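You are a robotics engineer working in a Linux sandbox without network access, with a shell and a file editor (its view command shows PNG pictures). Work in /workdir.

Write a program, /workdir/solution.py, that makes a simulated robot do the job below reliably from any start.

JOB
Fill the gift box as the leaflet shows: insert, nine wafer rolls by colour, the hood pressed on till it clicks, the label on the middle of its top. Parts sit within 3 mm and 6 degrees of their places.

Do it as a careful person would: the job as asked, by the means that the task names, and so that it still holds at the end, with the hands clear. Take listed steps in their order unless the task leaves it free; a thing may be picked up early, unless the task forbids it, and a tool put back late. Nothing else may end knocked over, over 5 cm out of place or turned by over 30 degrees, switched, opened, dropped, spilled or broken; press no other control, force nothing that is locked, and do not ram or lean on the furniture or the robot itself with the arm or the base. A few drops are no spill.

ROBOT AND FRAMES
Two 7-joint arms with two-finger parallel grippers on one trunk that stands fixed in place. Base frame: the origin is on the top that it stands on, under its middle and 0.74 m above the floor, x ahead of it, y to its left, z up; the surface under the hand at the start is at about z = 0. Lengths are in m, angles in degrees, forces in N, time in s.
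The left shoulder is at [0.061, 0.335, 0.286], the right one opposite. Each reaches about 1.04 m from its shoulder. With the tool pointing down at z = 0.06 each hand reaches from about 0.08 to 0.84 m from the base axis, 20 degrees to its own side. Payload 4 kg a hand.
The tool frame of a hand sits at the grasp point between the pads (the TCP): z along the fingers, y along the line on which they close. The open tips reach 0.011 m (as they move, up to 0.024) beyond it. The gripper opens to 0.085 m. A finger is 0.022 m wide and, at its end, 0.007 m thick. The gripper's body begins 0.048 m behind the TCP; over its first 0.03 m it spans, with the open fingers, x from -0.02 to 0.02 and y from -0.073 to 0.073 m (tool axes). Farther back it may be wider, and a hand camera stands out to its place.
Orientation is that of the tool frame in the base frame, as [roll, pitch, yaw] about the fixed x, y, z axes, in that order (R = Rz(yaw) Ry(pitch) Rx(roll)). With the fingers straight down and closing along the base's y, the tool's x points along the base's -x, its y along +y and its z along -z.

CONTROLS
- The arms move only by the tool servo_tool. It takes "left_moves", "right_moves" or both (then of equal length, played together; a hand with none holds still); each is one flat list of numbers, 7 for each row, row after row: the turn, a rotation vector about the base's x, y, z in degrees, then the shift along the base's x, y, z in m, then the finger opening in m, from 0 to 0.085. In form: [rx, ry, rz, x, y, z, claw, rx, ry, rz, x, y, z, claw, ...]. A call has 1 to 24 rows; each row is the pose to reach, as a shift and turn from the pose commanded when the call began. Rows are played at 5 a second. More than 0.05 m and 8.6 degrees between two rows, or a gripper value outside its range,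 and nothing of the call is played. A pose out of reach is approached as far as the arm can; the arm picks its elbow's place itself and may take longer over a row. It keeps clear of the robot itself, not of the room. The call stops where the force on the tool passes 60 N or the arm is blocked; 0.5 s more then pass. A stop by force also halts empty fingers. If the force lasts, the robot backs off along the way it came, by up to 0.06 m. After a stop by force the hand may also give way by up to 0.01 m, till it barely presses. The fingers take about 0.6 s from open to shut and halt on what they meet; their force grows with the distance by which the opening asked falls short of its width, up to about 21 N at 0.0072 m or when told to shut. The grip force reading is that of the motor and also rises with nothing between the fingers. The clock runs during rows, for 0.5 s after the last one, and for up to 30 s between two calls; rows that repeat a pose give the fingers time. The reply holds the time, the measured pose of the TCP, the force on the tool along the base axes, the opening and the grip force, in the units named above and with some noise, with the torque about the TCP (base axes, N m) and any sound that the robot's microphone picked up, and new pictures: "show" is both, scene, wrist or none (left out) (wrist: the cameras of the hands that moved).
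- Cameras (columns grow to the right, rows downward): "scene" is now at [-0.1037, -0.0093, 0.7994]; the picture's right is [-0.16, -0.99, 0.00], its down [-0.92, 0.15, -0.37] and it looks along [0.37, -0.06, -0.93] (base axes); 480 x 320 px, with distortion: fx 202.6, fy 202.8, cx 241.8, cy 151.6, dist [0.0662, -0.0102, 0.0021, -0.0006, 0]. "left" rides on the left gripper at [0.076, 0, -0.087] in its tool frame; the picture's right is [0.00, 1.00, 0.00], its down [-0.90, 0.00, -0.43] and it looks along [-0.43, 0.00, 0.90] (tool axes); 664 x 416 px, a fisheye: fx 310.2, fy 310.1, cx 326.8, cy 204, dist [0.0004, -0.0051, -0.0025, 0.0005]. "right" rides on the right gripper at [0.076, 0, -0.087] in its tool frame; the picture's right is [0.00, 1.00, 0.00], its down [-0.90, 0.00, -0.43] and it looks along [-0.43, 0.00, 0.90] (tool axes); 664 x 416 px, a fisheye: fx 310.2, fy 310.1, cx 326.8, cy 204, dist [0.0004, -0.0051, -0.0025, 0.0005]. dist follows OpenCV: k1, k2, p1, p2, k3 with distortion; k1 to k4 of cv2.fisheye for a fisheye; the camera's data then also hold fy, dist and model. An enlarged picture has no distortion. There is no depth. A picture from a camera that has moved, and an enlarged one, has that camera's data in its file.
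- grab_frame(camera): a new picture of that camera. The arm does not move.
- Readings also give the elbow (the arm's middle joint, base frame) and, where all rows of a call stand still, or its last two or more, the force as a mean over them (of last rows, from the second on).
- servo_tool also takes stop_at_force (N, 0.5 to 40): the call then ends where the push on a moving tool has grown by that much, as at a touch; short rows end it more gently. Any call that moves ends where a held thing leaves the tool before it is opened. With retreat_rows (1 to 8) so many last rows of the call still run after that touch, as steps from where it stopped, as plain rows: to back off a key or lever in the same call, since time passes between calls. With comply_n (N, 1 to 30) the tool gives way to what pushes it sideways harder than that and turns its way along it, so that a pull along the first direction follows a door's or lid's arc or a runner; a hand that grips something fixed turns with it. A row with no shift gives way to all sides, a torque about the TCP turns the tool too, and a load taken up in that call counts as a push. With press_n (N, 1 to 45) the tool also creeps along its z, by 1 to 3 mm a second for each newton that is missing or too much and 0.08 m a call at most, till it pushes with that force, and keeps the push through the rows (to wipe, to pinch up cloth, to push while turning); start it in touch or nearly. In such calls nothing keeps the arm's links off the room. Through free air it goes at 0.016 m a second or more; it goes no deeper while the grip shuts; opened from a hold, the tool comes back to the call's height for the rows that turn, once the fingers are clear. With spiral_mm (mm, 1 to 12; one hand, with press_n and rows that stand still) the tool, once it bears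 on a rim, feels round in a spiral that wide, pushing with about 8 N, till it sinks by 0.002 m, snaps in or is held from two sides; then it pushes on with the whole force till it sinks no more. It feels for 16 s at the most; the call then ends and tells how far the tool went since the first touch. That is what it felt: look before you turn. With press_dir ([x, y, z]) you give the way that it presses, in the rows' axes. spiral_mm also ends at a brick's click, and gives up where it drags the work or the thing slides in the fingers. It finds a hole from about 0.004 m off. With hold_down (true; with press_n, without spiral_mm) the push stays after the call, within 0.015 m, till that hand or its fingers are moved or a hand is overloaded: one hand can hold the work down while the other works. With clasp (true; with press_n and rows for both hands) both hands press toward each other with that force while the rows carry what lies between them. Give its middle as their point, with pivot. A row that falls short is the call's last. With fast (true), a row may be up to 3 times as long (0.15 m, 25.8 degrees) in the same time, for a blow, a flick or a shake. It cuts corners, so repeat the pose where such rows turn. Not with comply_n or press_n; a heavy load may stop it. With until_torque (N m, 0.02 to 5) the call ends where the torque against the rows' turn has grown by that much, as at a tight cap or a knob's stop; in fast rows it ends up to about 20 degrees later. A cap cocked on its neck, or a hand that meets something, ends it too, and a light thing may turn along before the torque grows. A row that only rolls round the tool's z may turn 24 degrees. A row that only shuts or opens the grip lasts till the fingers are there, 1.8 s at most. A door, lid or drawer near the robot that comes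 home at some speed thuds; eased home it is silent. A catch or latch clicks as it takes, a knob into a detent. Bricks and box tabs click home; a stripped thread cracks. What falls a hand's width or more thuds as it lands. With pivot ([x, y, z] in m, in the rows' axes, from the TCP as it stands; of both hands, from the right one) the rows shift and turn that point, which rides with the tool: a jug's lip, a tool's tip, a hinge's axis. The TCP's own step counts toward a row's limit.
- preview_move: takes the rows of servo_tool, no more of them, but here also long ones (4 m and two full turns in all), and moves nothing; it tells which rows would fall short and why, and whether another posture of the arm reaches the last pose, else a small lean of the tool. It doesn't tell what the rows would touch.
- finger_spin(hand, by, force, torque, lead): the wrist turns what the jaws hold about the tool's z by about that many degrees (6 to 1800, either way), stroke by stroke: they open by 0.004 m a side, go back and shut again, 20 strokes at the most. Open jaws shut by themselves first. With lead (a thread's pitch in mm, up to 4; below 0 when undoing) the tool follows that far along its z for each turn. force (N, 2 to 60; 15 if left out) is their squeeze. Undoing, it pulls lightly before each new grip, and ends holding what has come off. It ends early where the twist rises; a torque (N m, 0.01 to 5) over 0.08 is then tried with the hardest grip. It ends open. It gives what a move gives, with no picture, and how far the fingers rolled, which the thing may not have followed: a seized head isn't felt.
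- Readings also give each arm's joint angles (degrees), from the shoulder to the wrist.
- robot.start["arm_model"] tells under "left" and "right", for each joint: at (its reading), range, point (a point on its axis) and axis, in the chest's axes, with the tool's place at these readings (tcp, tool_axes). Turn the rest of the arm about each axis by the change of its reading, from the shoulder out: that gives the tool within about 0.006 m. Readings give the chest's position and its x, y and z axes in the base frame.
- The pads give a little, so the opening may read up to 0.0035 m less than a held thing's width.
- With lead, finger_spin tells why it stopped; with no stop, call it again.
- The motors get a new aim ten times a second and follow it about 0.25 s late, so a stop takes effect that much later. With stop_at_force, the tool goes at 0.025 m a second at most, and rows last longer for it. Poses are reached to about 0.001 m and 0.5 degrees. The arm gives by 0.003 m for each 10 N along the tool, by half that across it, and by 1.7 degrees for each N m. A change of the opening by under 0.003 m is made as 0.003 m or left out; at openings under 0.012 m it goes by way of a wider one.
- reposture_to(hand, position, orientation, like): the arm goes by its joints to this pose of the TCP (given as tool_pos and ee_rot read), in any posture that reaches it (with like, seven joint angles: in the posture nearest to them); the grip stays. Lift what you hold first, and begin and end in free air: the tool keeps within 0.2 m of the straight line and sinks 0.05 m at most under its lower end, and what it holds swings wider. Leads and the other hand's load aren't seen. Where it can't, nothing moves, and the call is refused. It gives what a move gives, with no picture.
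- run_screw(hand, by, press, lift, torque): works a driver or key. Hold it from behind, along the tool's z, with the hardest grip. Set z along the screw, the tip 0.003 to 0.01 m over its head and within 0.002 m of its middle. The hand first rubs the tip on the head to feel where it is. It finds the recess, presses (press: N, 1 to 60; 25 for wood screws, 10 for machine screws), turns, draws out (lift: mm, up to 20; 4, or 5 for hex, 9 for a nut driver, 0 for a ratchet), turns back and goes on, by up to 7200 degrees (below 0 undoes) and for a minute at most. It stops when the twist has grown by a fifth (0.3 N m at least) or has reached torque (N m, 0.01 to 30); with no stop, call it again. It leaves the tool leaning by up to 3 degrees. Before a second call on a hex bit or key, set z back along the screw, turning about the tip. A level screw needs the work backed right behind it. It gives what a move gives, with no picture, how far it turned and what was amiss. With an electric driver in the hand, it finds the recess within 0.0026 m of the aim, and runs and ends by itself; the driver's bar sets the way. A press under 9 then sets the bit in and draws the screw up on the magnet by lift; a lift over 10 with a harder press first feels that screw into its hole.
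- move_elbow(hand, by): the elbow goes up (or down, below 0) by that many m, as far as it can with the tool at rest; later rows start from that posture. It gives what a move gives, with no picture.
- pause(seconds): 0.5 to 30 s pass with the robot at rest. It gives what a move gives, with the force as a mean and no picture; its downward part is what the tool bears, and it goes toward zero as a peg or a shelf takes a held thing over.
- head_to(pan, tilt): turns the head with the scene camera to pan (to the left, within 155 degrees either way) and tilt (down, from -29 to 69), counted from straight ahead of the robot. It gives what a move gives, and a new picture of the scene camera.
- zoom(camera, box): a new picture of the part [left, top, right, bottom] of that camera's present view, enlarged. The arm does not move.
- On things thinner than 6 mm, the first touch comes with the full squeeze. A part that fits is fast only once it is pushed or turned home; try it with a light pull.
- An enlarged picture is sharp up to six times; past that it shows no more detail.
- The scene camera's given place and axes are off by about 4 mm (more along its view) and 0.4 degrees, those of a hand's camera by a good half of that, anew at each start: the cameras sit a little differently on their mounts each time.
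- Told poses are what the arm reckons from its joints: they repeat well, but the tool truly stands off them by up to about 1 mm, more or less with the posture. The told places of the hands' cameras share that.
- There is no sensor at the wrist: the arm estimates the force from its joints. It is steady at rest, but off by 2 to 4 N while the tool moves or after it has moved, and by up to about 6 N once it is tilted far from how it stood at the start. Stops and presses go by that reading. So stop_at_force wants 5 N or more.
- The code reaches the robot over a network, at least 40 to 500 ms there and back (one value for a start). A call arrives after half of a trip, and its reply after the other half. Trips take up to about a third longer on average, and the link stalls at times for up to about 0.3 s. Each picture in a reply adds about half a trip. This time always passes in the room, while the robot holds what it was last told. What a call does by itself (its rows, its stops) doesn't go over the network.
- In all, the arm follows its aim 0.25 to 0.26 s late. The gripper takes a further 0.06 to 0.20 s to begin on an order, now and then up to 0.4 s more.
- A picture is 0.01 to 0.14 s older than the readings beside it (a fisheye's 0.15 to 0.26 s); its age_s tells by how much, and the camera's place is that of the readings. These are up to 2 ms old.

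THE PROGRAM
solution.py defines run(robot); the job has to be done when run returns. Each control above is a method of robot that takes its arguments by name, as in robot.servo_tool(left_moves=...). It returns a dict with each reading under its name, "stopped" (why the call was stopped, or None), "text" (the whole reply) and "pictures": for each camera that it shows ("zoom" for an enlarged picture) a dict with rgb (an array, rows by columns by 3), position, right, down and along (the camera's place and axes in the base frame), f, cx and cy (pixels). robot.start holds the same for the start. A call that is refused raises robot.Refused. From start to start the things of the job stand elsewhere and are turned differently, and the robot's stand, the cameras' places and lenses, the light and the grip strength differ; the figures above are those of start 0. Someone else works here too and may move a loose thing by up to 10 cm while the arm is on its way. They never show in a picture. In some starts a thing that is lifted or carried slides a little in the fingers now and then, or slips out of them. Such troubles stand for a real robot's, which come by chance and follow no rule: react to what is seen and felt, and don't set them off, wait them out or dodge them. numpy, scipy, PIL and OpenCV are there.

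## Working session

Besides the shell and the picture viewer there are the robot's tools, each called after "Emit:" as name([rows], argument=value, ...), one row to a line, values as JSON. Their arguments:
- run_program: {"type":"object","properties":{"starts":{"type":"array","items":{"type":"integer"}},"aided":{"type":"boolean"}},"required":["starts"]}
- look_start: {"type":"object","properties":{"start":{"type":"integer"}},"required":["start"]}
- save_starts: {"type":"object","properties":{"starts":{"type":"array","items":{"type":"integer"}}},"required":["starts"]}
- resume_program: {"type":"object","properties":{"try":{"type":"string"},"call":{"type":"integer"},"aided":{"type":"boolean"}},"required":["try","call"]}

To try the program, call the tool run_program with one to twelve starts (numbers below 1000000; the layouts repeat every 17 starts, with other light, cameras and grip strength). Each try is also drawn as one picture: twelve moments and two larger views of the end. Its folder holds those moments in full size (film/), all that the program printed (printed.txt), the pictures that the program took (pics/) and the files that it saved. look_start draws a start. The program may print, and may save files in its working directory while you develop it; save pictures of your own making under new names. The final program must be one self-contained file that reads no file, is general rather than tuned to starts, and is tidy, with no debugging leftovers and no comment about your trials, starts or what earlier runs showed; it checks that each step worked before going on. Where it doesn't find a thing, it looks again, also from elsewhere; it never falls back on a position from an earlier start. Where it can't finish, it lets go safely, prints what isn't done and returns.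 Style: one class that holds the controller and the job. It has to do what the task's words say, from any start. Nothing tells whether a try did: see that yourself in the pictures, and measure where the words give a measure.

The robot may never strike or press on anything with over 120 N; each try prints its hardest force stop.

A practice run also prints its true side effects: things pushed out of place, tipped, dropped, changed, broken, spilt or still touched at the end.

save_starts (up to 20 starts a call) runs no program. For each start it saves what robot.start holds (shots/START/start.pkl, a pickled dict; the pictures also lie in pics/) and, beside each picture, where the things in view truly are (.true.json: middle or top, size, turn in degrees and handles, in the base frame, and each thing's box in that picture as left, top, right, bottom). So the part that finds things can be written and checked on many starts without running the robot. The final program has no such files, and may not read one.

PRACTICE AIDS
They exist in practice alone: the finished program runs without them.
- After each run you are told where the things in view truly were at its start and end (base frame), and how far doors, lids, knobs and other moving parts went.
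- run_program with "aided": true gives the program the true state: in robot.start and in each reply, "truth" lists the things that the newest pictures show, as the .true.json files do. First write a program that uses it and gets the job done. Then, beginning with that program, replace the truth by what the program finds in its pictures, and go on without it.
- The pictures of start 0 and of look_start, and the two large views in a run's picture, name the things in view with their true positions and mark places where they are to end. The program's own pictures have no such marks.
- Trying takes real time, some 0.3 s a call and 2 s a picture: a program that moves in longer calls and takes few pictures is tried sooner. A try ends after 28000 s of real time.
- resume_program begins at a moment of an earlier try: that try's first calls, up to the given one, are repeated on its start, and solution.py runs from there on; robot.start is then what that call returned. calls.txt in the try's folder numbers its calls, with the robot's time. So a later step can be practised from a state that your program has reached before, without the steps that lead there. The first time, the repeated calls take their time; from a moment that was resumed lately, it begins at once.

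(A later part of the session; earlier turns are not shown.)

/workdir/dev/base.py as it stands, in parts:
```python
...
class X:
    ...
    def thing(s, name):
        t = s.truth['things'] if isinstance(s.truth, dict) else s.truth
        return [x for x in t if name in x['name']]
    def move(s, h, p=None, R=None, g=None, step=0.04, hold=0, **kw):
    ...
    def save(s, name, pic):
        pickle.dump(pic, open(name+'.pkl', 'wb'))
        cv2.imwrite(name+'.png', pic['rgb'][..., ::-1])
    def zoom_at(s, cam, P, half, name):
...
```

```bash
cd /workdir; ls -R runs/003_start0 | head -100; head -60 runs/003_start0/printed.txt | cut -c1-400; cat runs/003_start0/calls.txt | head -40 | cut -c1-200
```

```text
runs/003_start0:
calls.txt
film
film.png
leaf.pkl
leaf.png
leaf1.pkl
leaf1.png
leaf2.pkl
leaf2.png
leaf3.pkl
leaf3.png
leaf4.pkl
leaf4.png
pics
printed.txt
s_base.pkl
s_base.png
s_block.pkl
s_block.png
s_hood.pkl
s_hood.png
s_insert.pkl
s_insert.png
s_rack.pkl
s_rack.png
solution.py
w_base.pkl
w_base.png
w_block.pkl
w_block.png
w_hood.pkl
w_hood.png
w_insert.pkl
w_insert.png
wz_base.pkl
wz_base.png
wz_block.pkl
wz_block.png
wz_hood.pkl
wz_hood.png
wz_insert.pkl
wz_insert.png

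runs/003_start0/film:
00_0s.png
01_4s.png
02_5s.png
03_5s.png
04_6s.png
05_6s.png
06_7s.png
07_7s.png
08_8s.png
09_9s.png
10_14s.png
11_18s.png

runs/003_start0/pics:
000_left.json
000_left.png
000_right.json
000_right.png
000_scene.json
000_scene.png
002_scene.json
002_scene.png
003_scene.json
003_scene.png
004_zoom.json
004_zoom.png
005_scene.json
005_scene.png
006_zoom.json
006_zoom.png
007_scene.json
007_scene.png
008_zoom.json
008_zoom.png
009_scene.json
009_scene.png
010_zoom.json
010_zoom.png
011_scene.json
011_scene.png
012_zoom.json
012_zoom.png
013_scene.json
013_scene.png
014_zoom.json
014_zoom.png
015_scene.json
015_scene.png
016_zoom.json
016_zoom.png
017_scene.json
017_scene.png
018_zoom.json
018_zoom.png
019_scene.json
<class 'list'> [{'name': 'gift box base', 'centre': [0.246, -0.003, 0.01], 'size': [0.173, 0.06, 0.02], 'yaw': 116.0, 'tilt': 0, 'foot_top_z': [0.0, 0.02]}, {'name': 'holed insert', 'centre': [0.193, 0.294, 0.015], 'size': [0.16, 0.047, 0.03], 'yaw': -115.0, 'tilt': 0, 'foot_top_z': [0.0, 0.03]}, {'name': 'pink wa
time: 4.3
left_tool_pos: [0.3995, 0.4499, 0.3301]
left_ee_rot: [179.9, 0.1, -179.9]
left_contact_force: [-1.6, -0.8, 0.5]
left_ft_torque: [0.18, -0.3, 0.0]
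left_finger_gap: 0.0853
left_finger_force: 0.0
left_joint angles: [-75.3, 22.2, -77.9, 93.1, 22.0, 82.6, 175.3]
left_elbow: [0.0891, 0.481, 0.678]
right_tool_pos: [0.4865, -0.3959, 0.2388]
right_ee_rot: [179.9, 0.1, 180.0]
right_contact_force: [0.1, 0.4, -0.7]
right_ft_torque: [-0.1, 0.03, 0.03]
right_finger_gap: 0.0853
right_finger_force: 0.0
right_joint angles: [29.1, 27.1, 56.6, 95.9, -24.0, 70.1, -147.1]
right_elbow: [0.2349, -0.242, 0.6579]
chest position: [-0.0001, 0.0003, 0.2857]
chest axes: [[1.0, 0.0, 0.0], [0.0, 1.0, 0.0], [0.0, 0.0, 1.0]]
head pan, tilt: [-0.1, 58.0]
leaf [np.float64(166.77081125448154), np.float64(55.96099987035075), np.float64(316.77081125448154), np.float64(155.96099987035075)] {'position': array([-9.040e-02, -1.000e-04,  8.108e-01]), 'right': array([-0.0014, -1.    ,  0.    ]), 'down': array([-0.8478,  0.0012, -0.5303]), 'along': array([ 5.303e-01, -8.000e-04, -8.478e-01]), 'f': 654.2, 'cx': 242.4, 'cy': 308.5, 'age_s': 0.044} (320, 480, 3
leaf1 [np.float64(178.12798030980207), np.float64(68.8714937989892), np.float64(259.12798030980207), np.float64(122.8714937989892)] {'position': array([-9.040e-02, -1.000e-04,  8.108e-01]), 'right': array([-0.0014, -1.    ,  0.    ]), 'down': array([-0.8478,  0.0012, -0.5303]), 'along': array([ 5.303e-01, -8.000e-04, -8.478e-01]), 'f': 1208.9, 'cx': 377.5, 'cy': 494.5, 'age_s': 0.036} (320, 480, 3
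leaf2 [np.float64(224.42242031257575), np.float64(68.84093656916883), np.float64(305.42242031257575), np.float64(122.84093656916883)] {'position': array([-9.040e-02, -1.000e-04,  8.108e-01]), 'right': array([-0.0014, -1.    ,  0.    ]), 'down': array([-0.8478,  0.0012, -0.5303]), 'along': array([ 5.303e-01, -8.000e-04, -8.478e-01]), 'f': 1206.5, 'cx': 105.9, 'cy': 494.1, 'age_s': 0.031} (320, 480,
leaf3 [np.float64(179.84903083188618), np.float64(94.56989164013228), np.float64(260.8490308318862), np.float64(148.56989164013228)] {'position': array([-9.040e-02, -1.000e-04,  8.108e-01]), 'right': array([-0.0014, -1.    ,  0.    ]), 'down': array([-0.8478,  0.0012, -0.5303]), 'along': array([ 5.303e-01, -8.000e-04, -8.478e-01]), 'f': 1206.5, 'cx': 371.5, 'cy': 341.1, 'age_s': 0.037} (320, 480, 
leaf4 [np.float64(222.74744183945268), np.float64(94.53097108333141), np.float64(303.7474418394527), np.float64(148.5309710833314)] {'position': array([-9.040e-02, -1.000e-04,  8.108e-01]), 'right': array([-0.0014, -1.    ,  0.    ]), 'down': array([-0.8478,  0.0012, -0.5303]), 'along': array([ 5.303e-01, -8.000e-04, -8.478e-01]), 'f': 1206.5, 'cx': 117.5, 'cy': 341.1, 'age_s': 0.019} (320, 480, 3
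s_base [np.float64(201.87220412912896), np.float64(157.68114138374193), np.float64(282.87220412912893), np.float64(211.68114138374193)] {'position': array([-9.040e-02, -1.000e-04,  8.108e-01]), 'right': array([-0.0014, -1.    ,  0.    ]), 'down': array([-0.8478,  0.0012, -0.5303]), 'along': array([ 5.303e-01, -8.000e-04, -8.478e-01]), 'f': 1205.3, 'cx': 241.6, 'cy': -31.2, 'age_s': 0.034} (320, 48
s_insert [np.float64(128.0144072472745), np.float64(170.02195435938938), np.float64(209.0144072472745), np.float64(224.02195435938938)] {'position': array([-9.040e-02, -1.000e-04,  8.108e-01]), 'right': array([-0.0014, -1.    ,  0.    ]), 'down': array([-0.8478,  0.0012, -0.5303]), 'along': array([ 5.303e-01, -8.000e-04, -8.478e-01]), 'f': 1210.1, 'cx': 669.4, 'cy': -106.9, 'age_s': 0.043} (320, 4
s_hood [np.float64(150.61524437656635), np.float64(140.8896821219721), np.float64(231.61524437656635), np.float64(194.8896821219721)] {'position': array([-9.040e-02, -1.000e-04,  8.108e-01]), 'right': array([-0.0014, -1.    ,  0.    ]), 'down': array([-0.8478,  0.0012, -0.5303]), 'along': array([ 5.303e-01, -8.000e-04, -8.478e-01]), 'f': 1206.5, 'cx': 541.6, 'cy': 68.8, 'age_s': 0.015} (320, 480, 
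s_block [np.float64(180.04795147203285), np.float64(123.22307679271177), np.float64(261.0479514720329), np.float64(177.22307679271177)] {'position': array([-9.040e-02, -1.000e-04,  8.108e-01]), 'right': array([-0.0014, -1.    ,  0.    ]), 'down': array([-0.8478,  0.0012, -0.5303]), 'along': array([ 5.303e-01, -8.000e-04, -8.478e-01]), 'f': 1202.9, 'cx': 365.3, 'cy': 169.5, 'age_s': 0.03} (320, 480
s_rack [np.float64(253.07515752963565), np.float64(153.09138425167248), np.float64(334.07515752963565), np.float64(207.09138425167248)] {'position': array([-9.040e-02, -1.000e-04,  8.108e-01]), 'right': array([-0.0014, -1.    ,  0.    ]), 'down': array([-0.8478,  0.0012, -0.5303]), 'along': array([ 5.303e-01, -8.000e-04, -8.478e-01]), 'f': 1208.3, 'cx': -64.9, 'cy': -7.9, 'age_s': 0.036} (320, 480
time: 11.1
left_tool_pos: [0.2171, 0.2984, 0.155]
left_ee_rot: [179.8, 0.1, -179.9]
left_contact_force: [-0.2, -0.5, 1.2]
left_ft_torque: [0.0, -0.1, 0.06]
left_finger_gap: 0.0853
left_finger_force: 0.1
left_joint angles: [-82.7, 18.4, -107.6, 144.2, 25.8, 44.5, 135.1]
left_elbow: [0.063, 0.4581, 0.6869]
left hand out of reach, approached as far as the arm can: row 8 (row 8: the arm would meet the robot's body; short by 0.008 m and 0.0 degrees)
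right_tool_pos: [0.4865, -0.3958, 0.2388]
right_ee_rot: [179.9, 0.1, 180.0]
right_contact_force: [0.0, 0.4, -0.7]
right_ft_torque: [-0.09, 0.01, 0.02]
right_finger_gap: 0.0853
right_finger_force: 0.2
right_joint angles: [29.1, 27.0, 56.6, 95.9, -24.0, 70.0, -147.1]
right_elbow: [0.2349, -0.242, 0.6579]
left joints allow a turn about the tool's z of: [10.0, -350.0]
chest position: [-0.0001, 0.0003, 0.2857]
chest axes: [[1.0, 0.0, 0.0], [0.0, 1.0, 0.0], [0.0, 0.0, 1.0]]
head pan, tilt: [-0.1, 58.0]
wz_insert [np.float64(155.7987524037373), np.float64(24.00363188396227), np.float64(485.7987524037373), np.float64(244.00363188396227)] {'position': array([0.1422, 0.2987, 0.242 ]), 'right': array([-4.0e-04,  1.0e+00, -1.3e-03]), 'down': array([9.019e-01, 9.000e-04, 4.319e-01]), 'along': array([ 0.4319, -0.001 , -0.9019]), 'f': 487.4, 'cx': 349.1, 'cy': 479.5, 'age_s': 0.165} (664, 664, 3)
time: 13.5
left_tool_pos: [0.3343, 0.2182, 0.1546]
left_ee_rot: [180.0, 0.0, -179.9]
left_contact_force: [-0.9, -1.2, 1.6]
left_ft_torque: [0.29, -0.04, 0.14]
left_finger_gap: 0.0853
1 3.0 s servo_tool
2 4.3 s head_to
3 4.5 s grab_frame
4 4.8 s zoom
5 5.0 s grab_frame
6 5.2 s zoom
7 5.5 s grab_frame
8 5.7 s zoom
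9 5.9 s grab_frame
10 6.1 s zoom
11 6.3 s grab_frame
12 6.6 s zoom
13 6.8 s grab_frame
14 7.0 s zoom
15 7.2 s grab_frame
16 7.4 s zoom
17 7.7 s grab_frame
18 7.9 s zoom
19 8.1 s grab_frame
20 8.3 s zoom
21 8.5 s grab_frame
22 8.8 s zoom
23 11.1 s servo_tool
24 11.3 s grab_frame
25 11.5 s zoom
26 13.5 s servo_tool
27 13.7 s grab_frame
28 13.9 s zoom
29 15.6 s servo_tool
30 15.9 s grab_frame
31 16.1 s zoom
32 17.8 s servo_tool
33 18.1 s grab_frame
34 18.3 s zoom
```

```bash
cd /workdir; cat > dev/mont.py <<'EOF'
import sys
from PIL import Image, ImageDraw
out=sys.argv[1]; cols=int(sys.argv[2]); sc=float(sys.argv[3]); fs=sys.argv[4:]
ims=[Image.open(f).convert('RGB') for f in fs]
ims=[i.resize((int(i.width*sc),int(i.height*sc)),Image.LANCZOS) for i in ims]
w=max(i.width for i in ims);h=max(i.height for i in ims)
W=Image.new('RGB',(w*cols,h*((len(ims)+cols-1)//cols)))
for n,i in enumerate(ims):
    ImageDraw.Draw(i).text((3,3),'/'.join(fs[n].split('/')[-3:]),fill=(255,255,0))
    W.paste(i,((n%cols)*w,(n//cols)*h))
W.save(out)
EOF
R=runs/003_start0; python3 dev/mont.py pics/a.png 2 1.8 $R/leaf[1-4].png; python3 dev/mont.py pics/b.png 3 1.2 $R/s_*.png $R/leaf.png; python3 dev/mont.py pics/c.png 2 1 $R/wz_*.png
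```

```text
(no output)
```

View /workdir/pics/a.png

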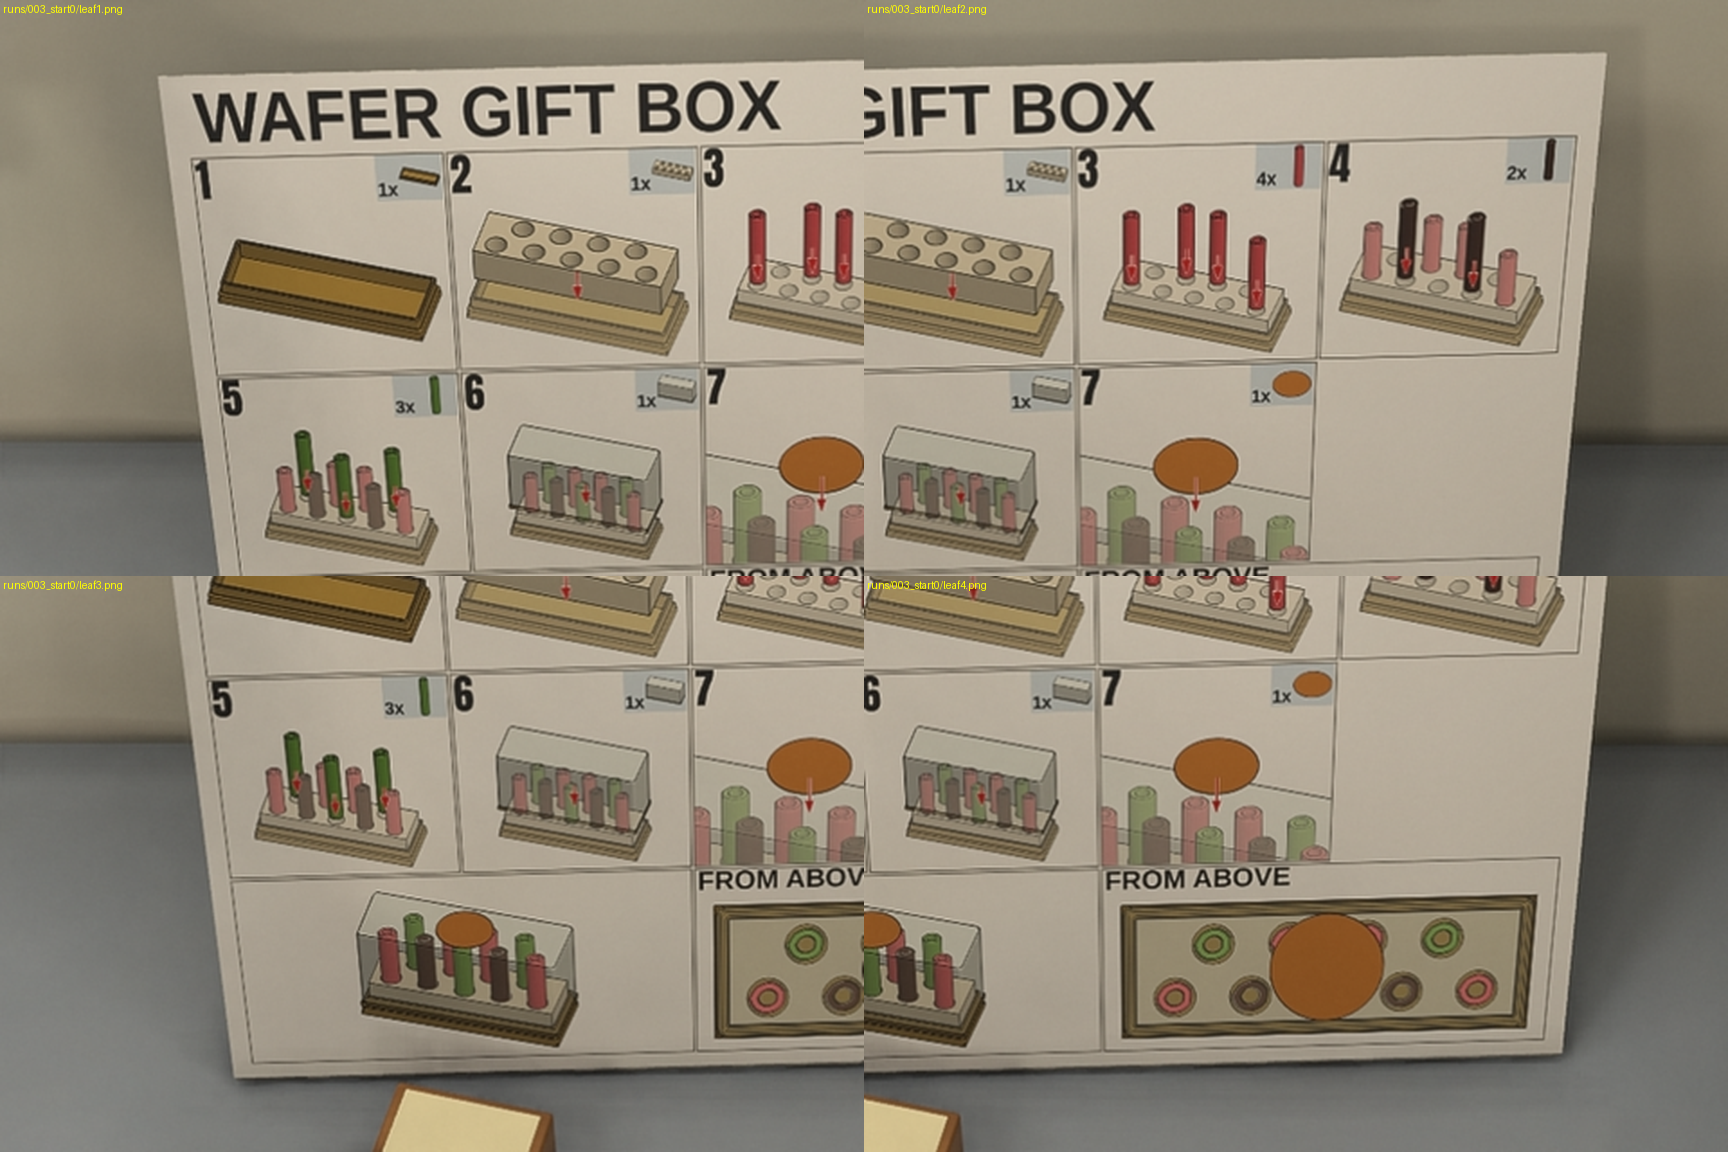

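View /workdir/pics/b.png

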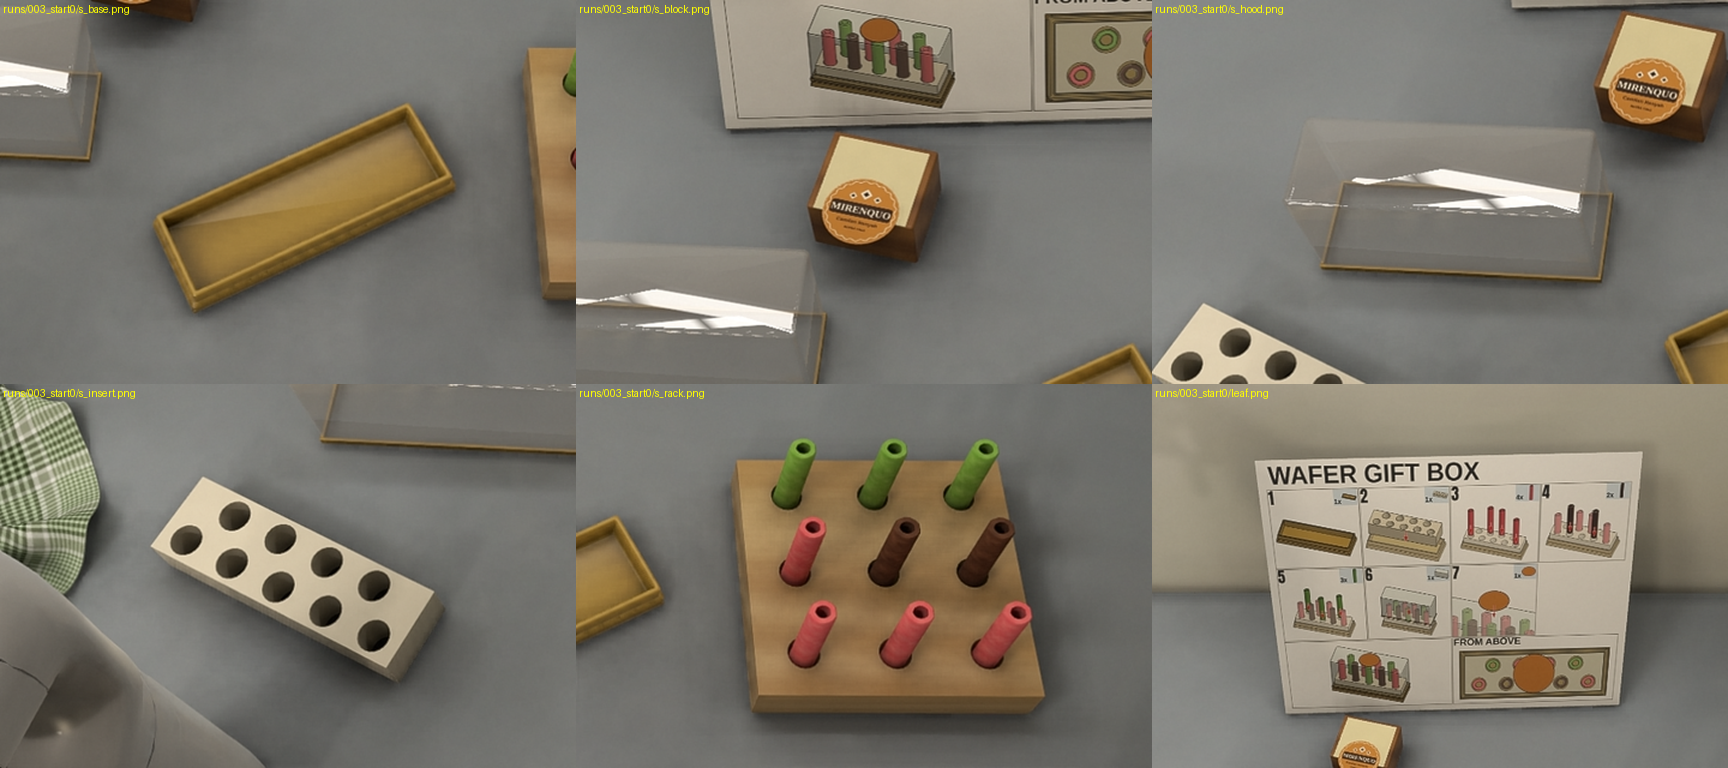

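View /workdir/pics/c.png

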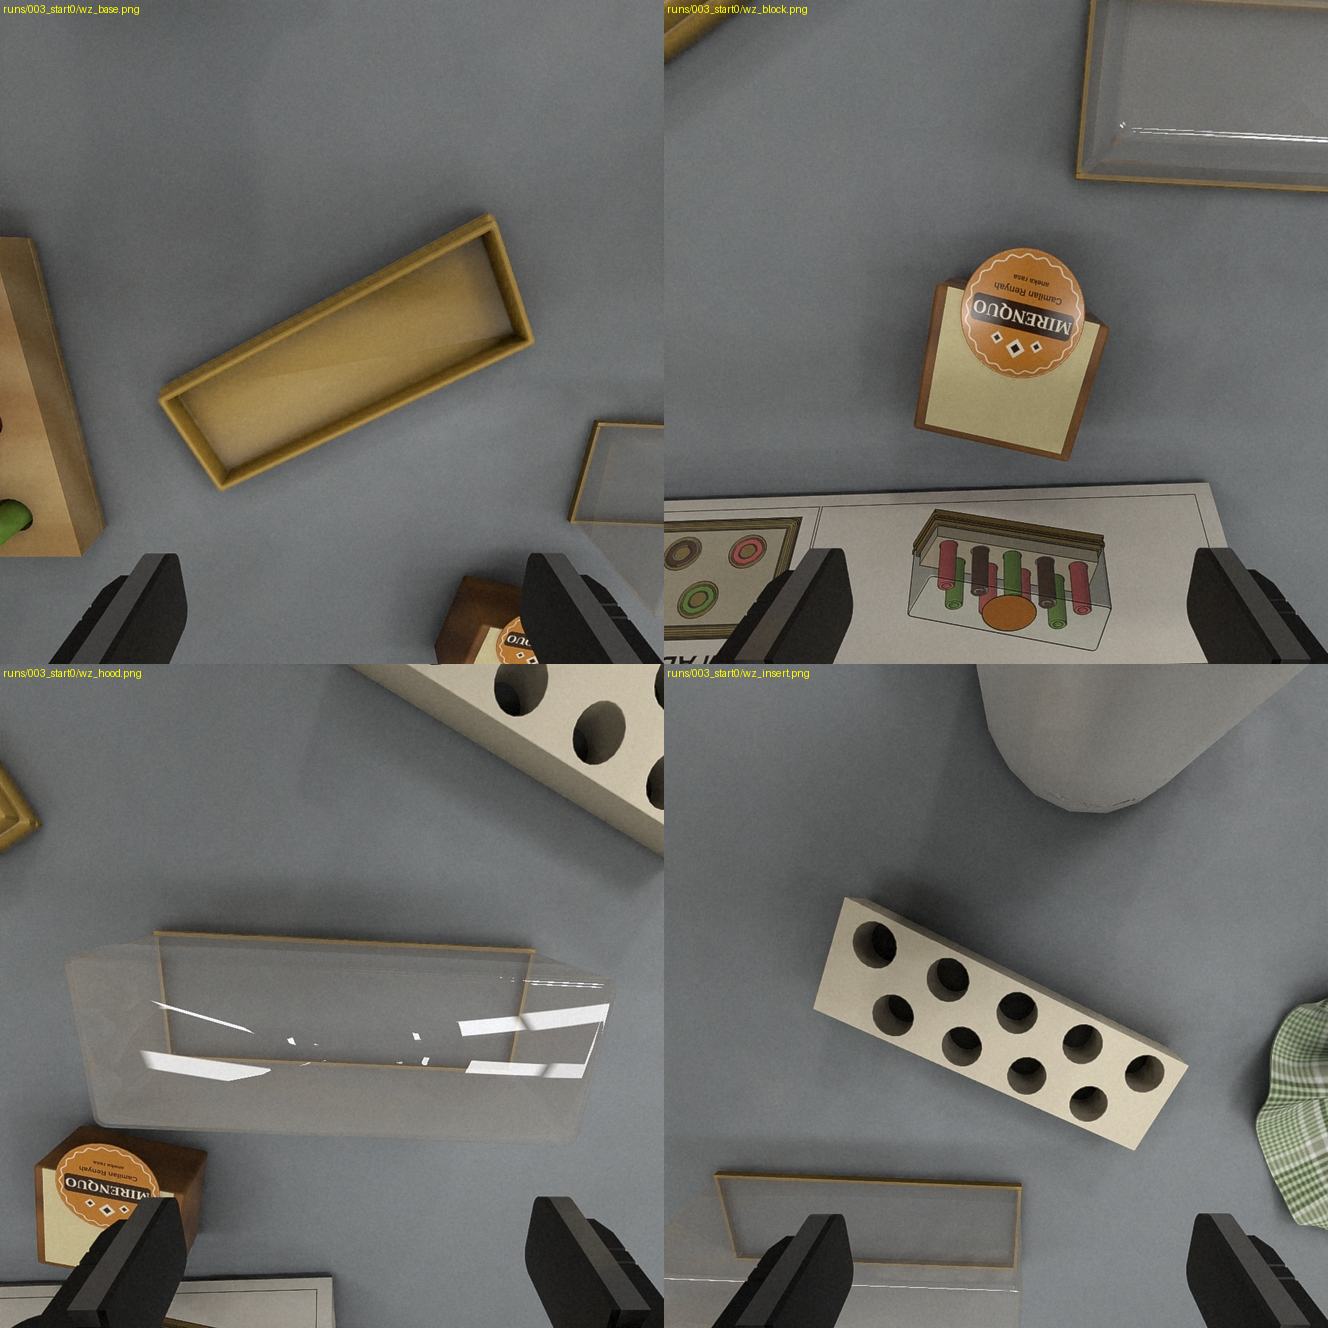

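```bash
cd /workdir
cat dev/base.py > solution.py; cat >> solution.py <<'EOF'

def run(robot):
    x = X(robot)
    L = np.array(x.thing('leaflet')[0]['centre'])
    x.move('left', [0.40, 0.50, 0.36])
    x.move('right', [0.40, -0.50, 0.36])
    r = robot.head_to(pan=0, tilt=60)
    x.save('scene', r['pictures']['scene'])
    x.zoom_at('scene', L, 45, 'leaf')
    for i, box in enumerate([[120,110,270,210],[230,110,380,210],[120,170,270,270],[230,170,380,270]]):
        z = robot.zoom(camera='scene', box=box); x.save('tile%d'%i, z['pictures']['zoom'])
    pickle.dump(robot.start['truth'], open('truth.pkl','wb'))
EOF
```

```text
(no output)
```

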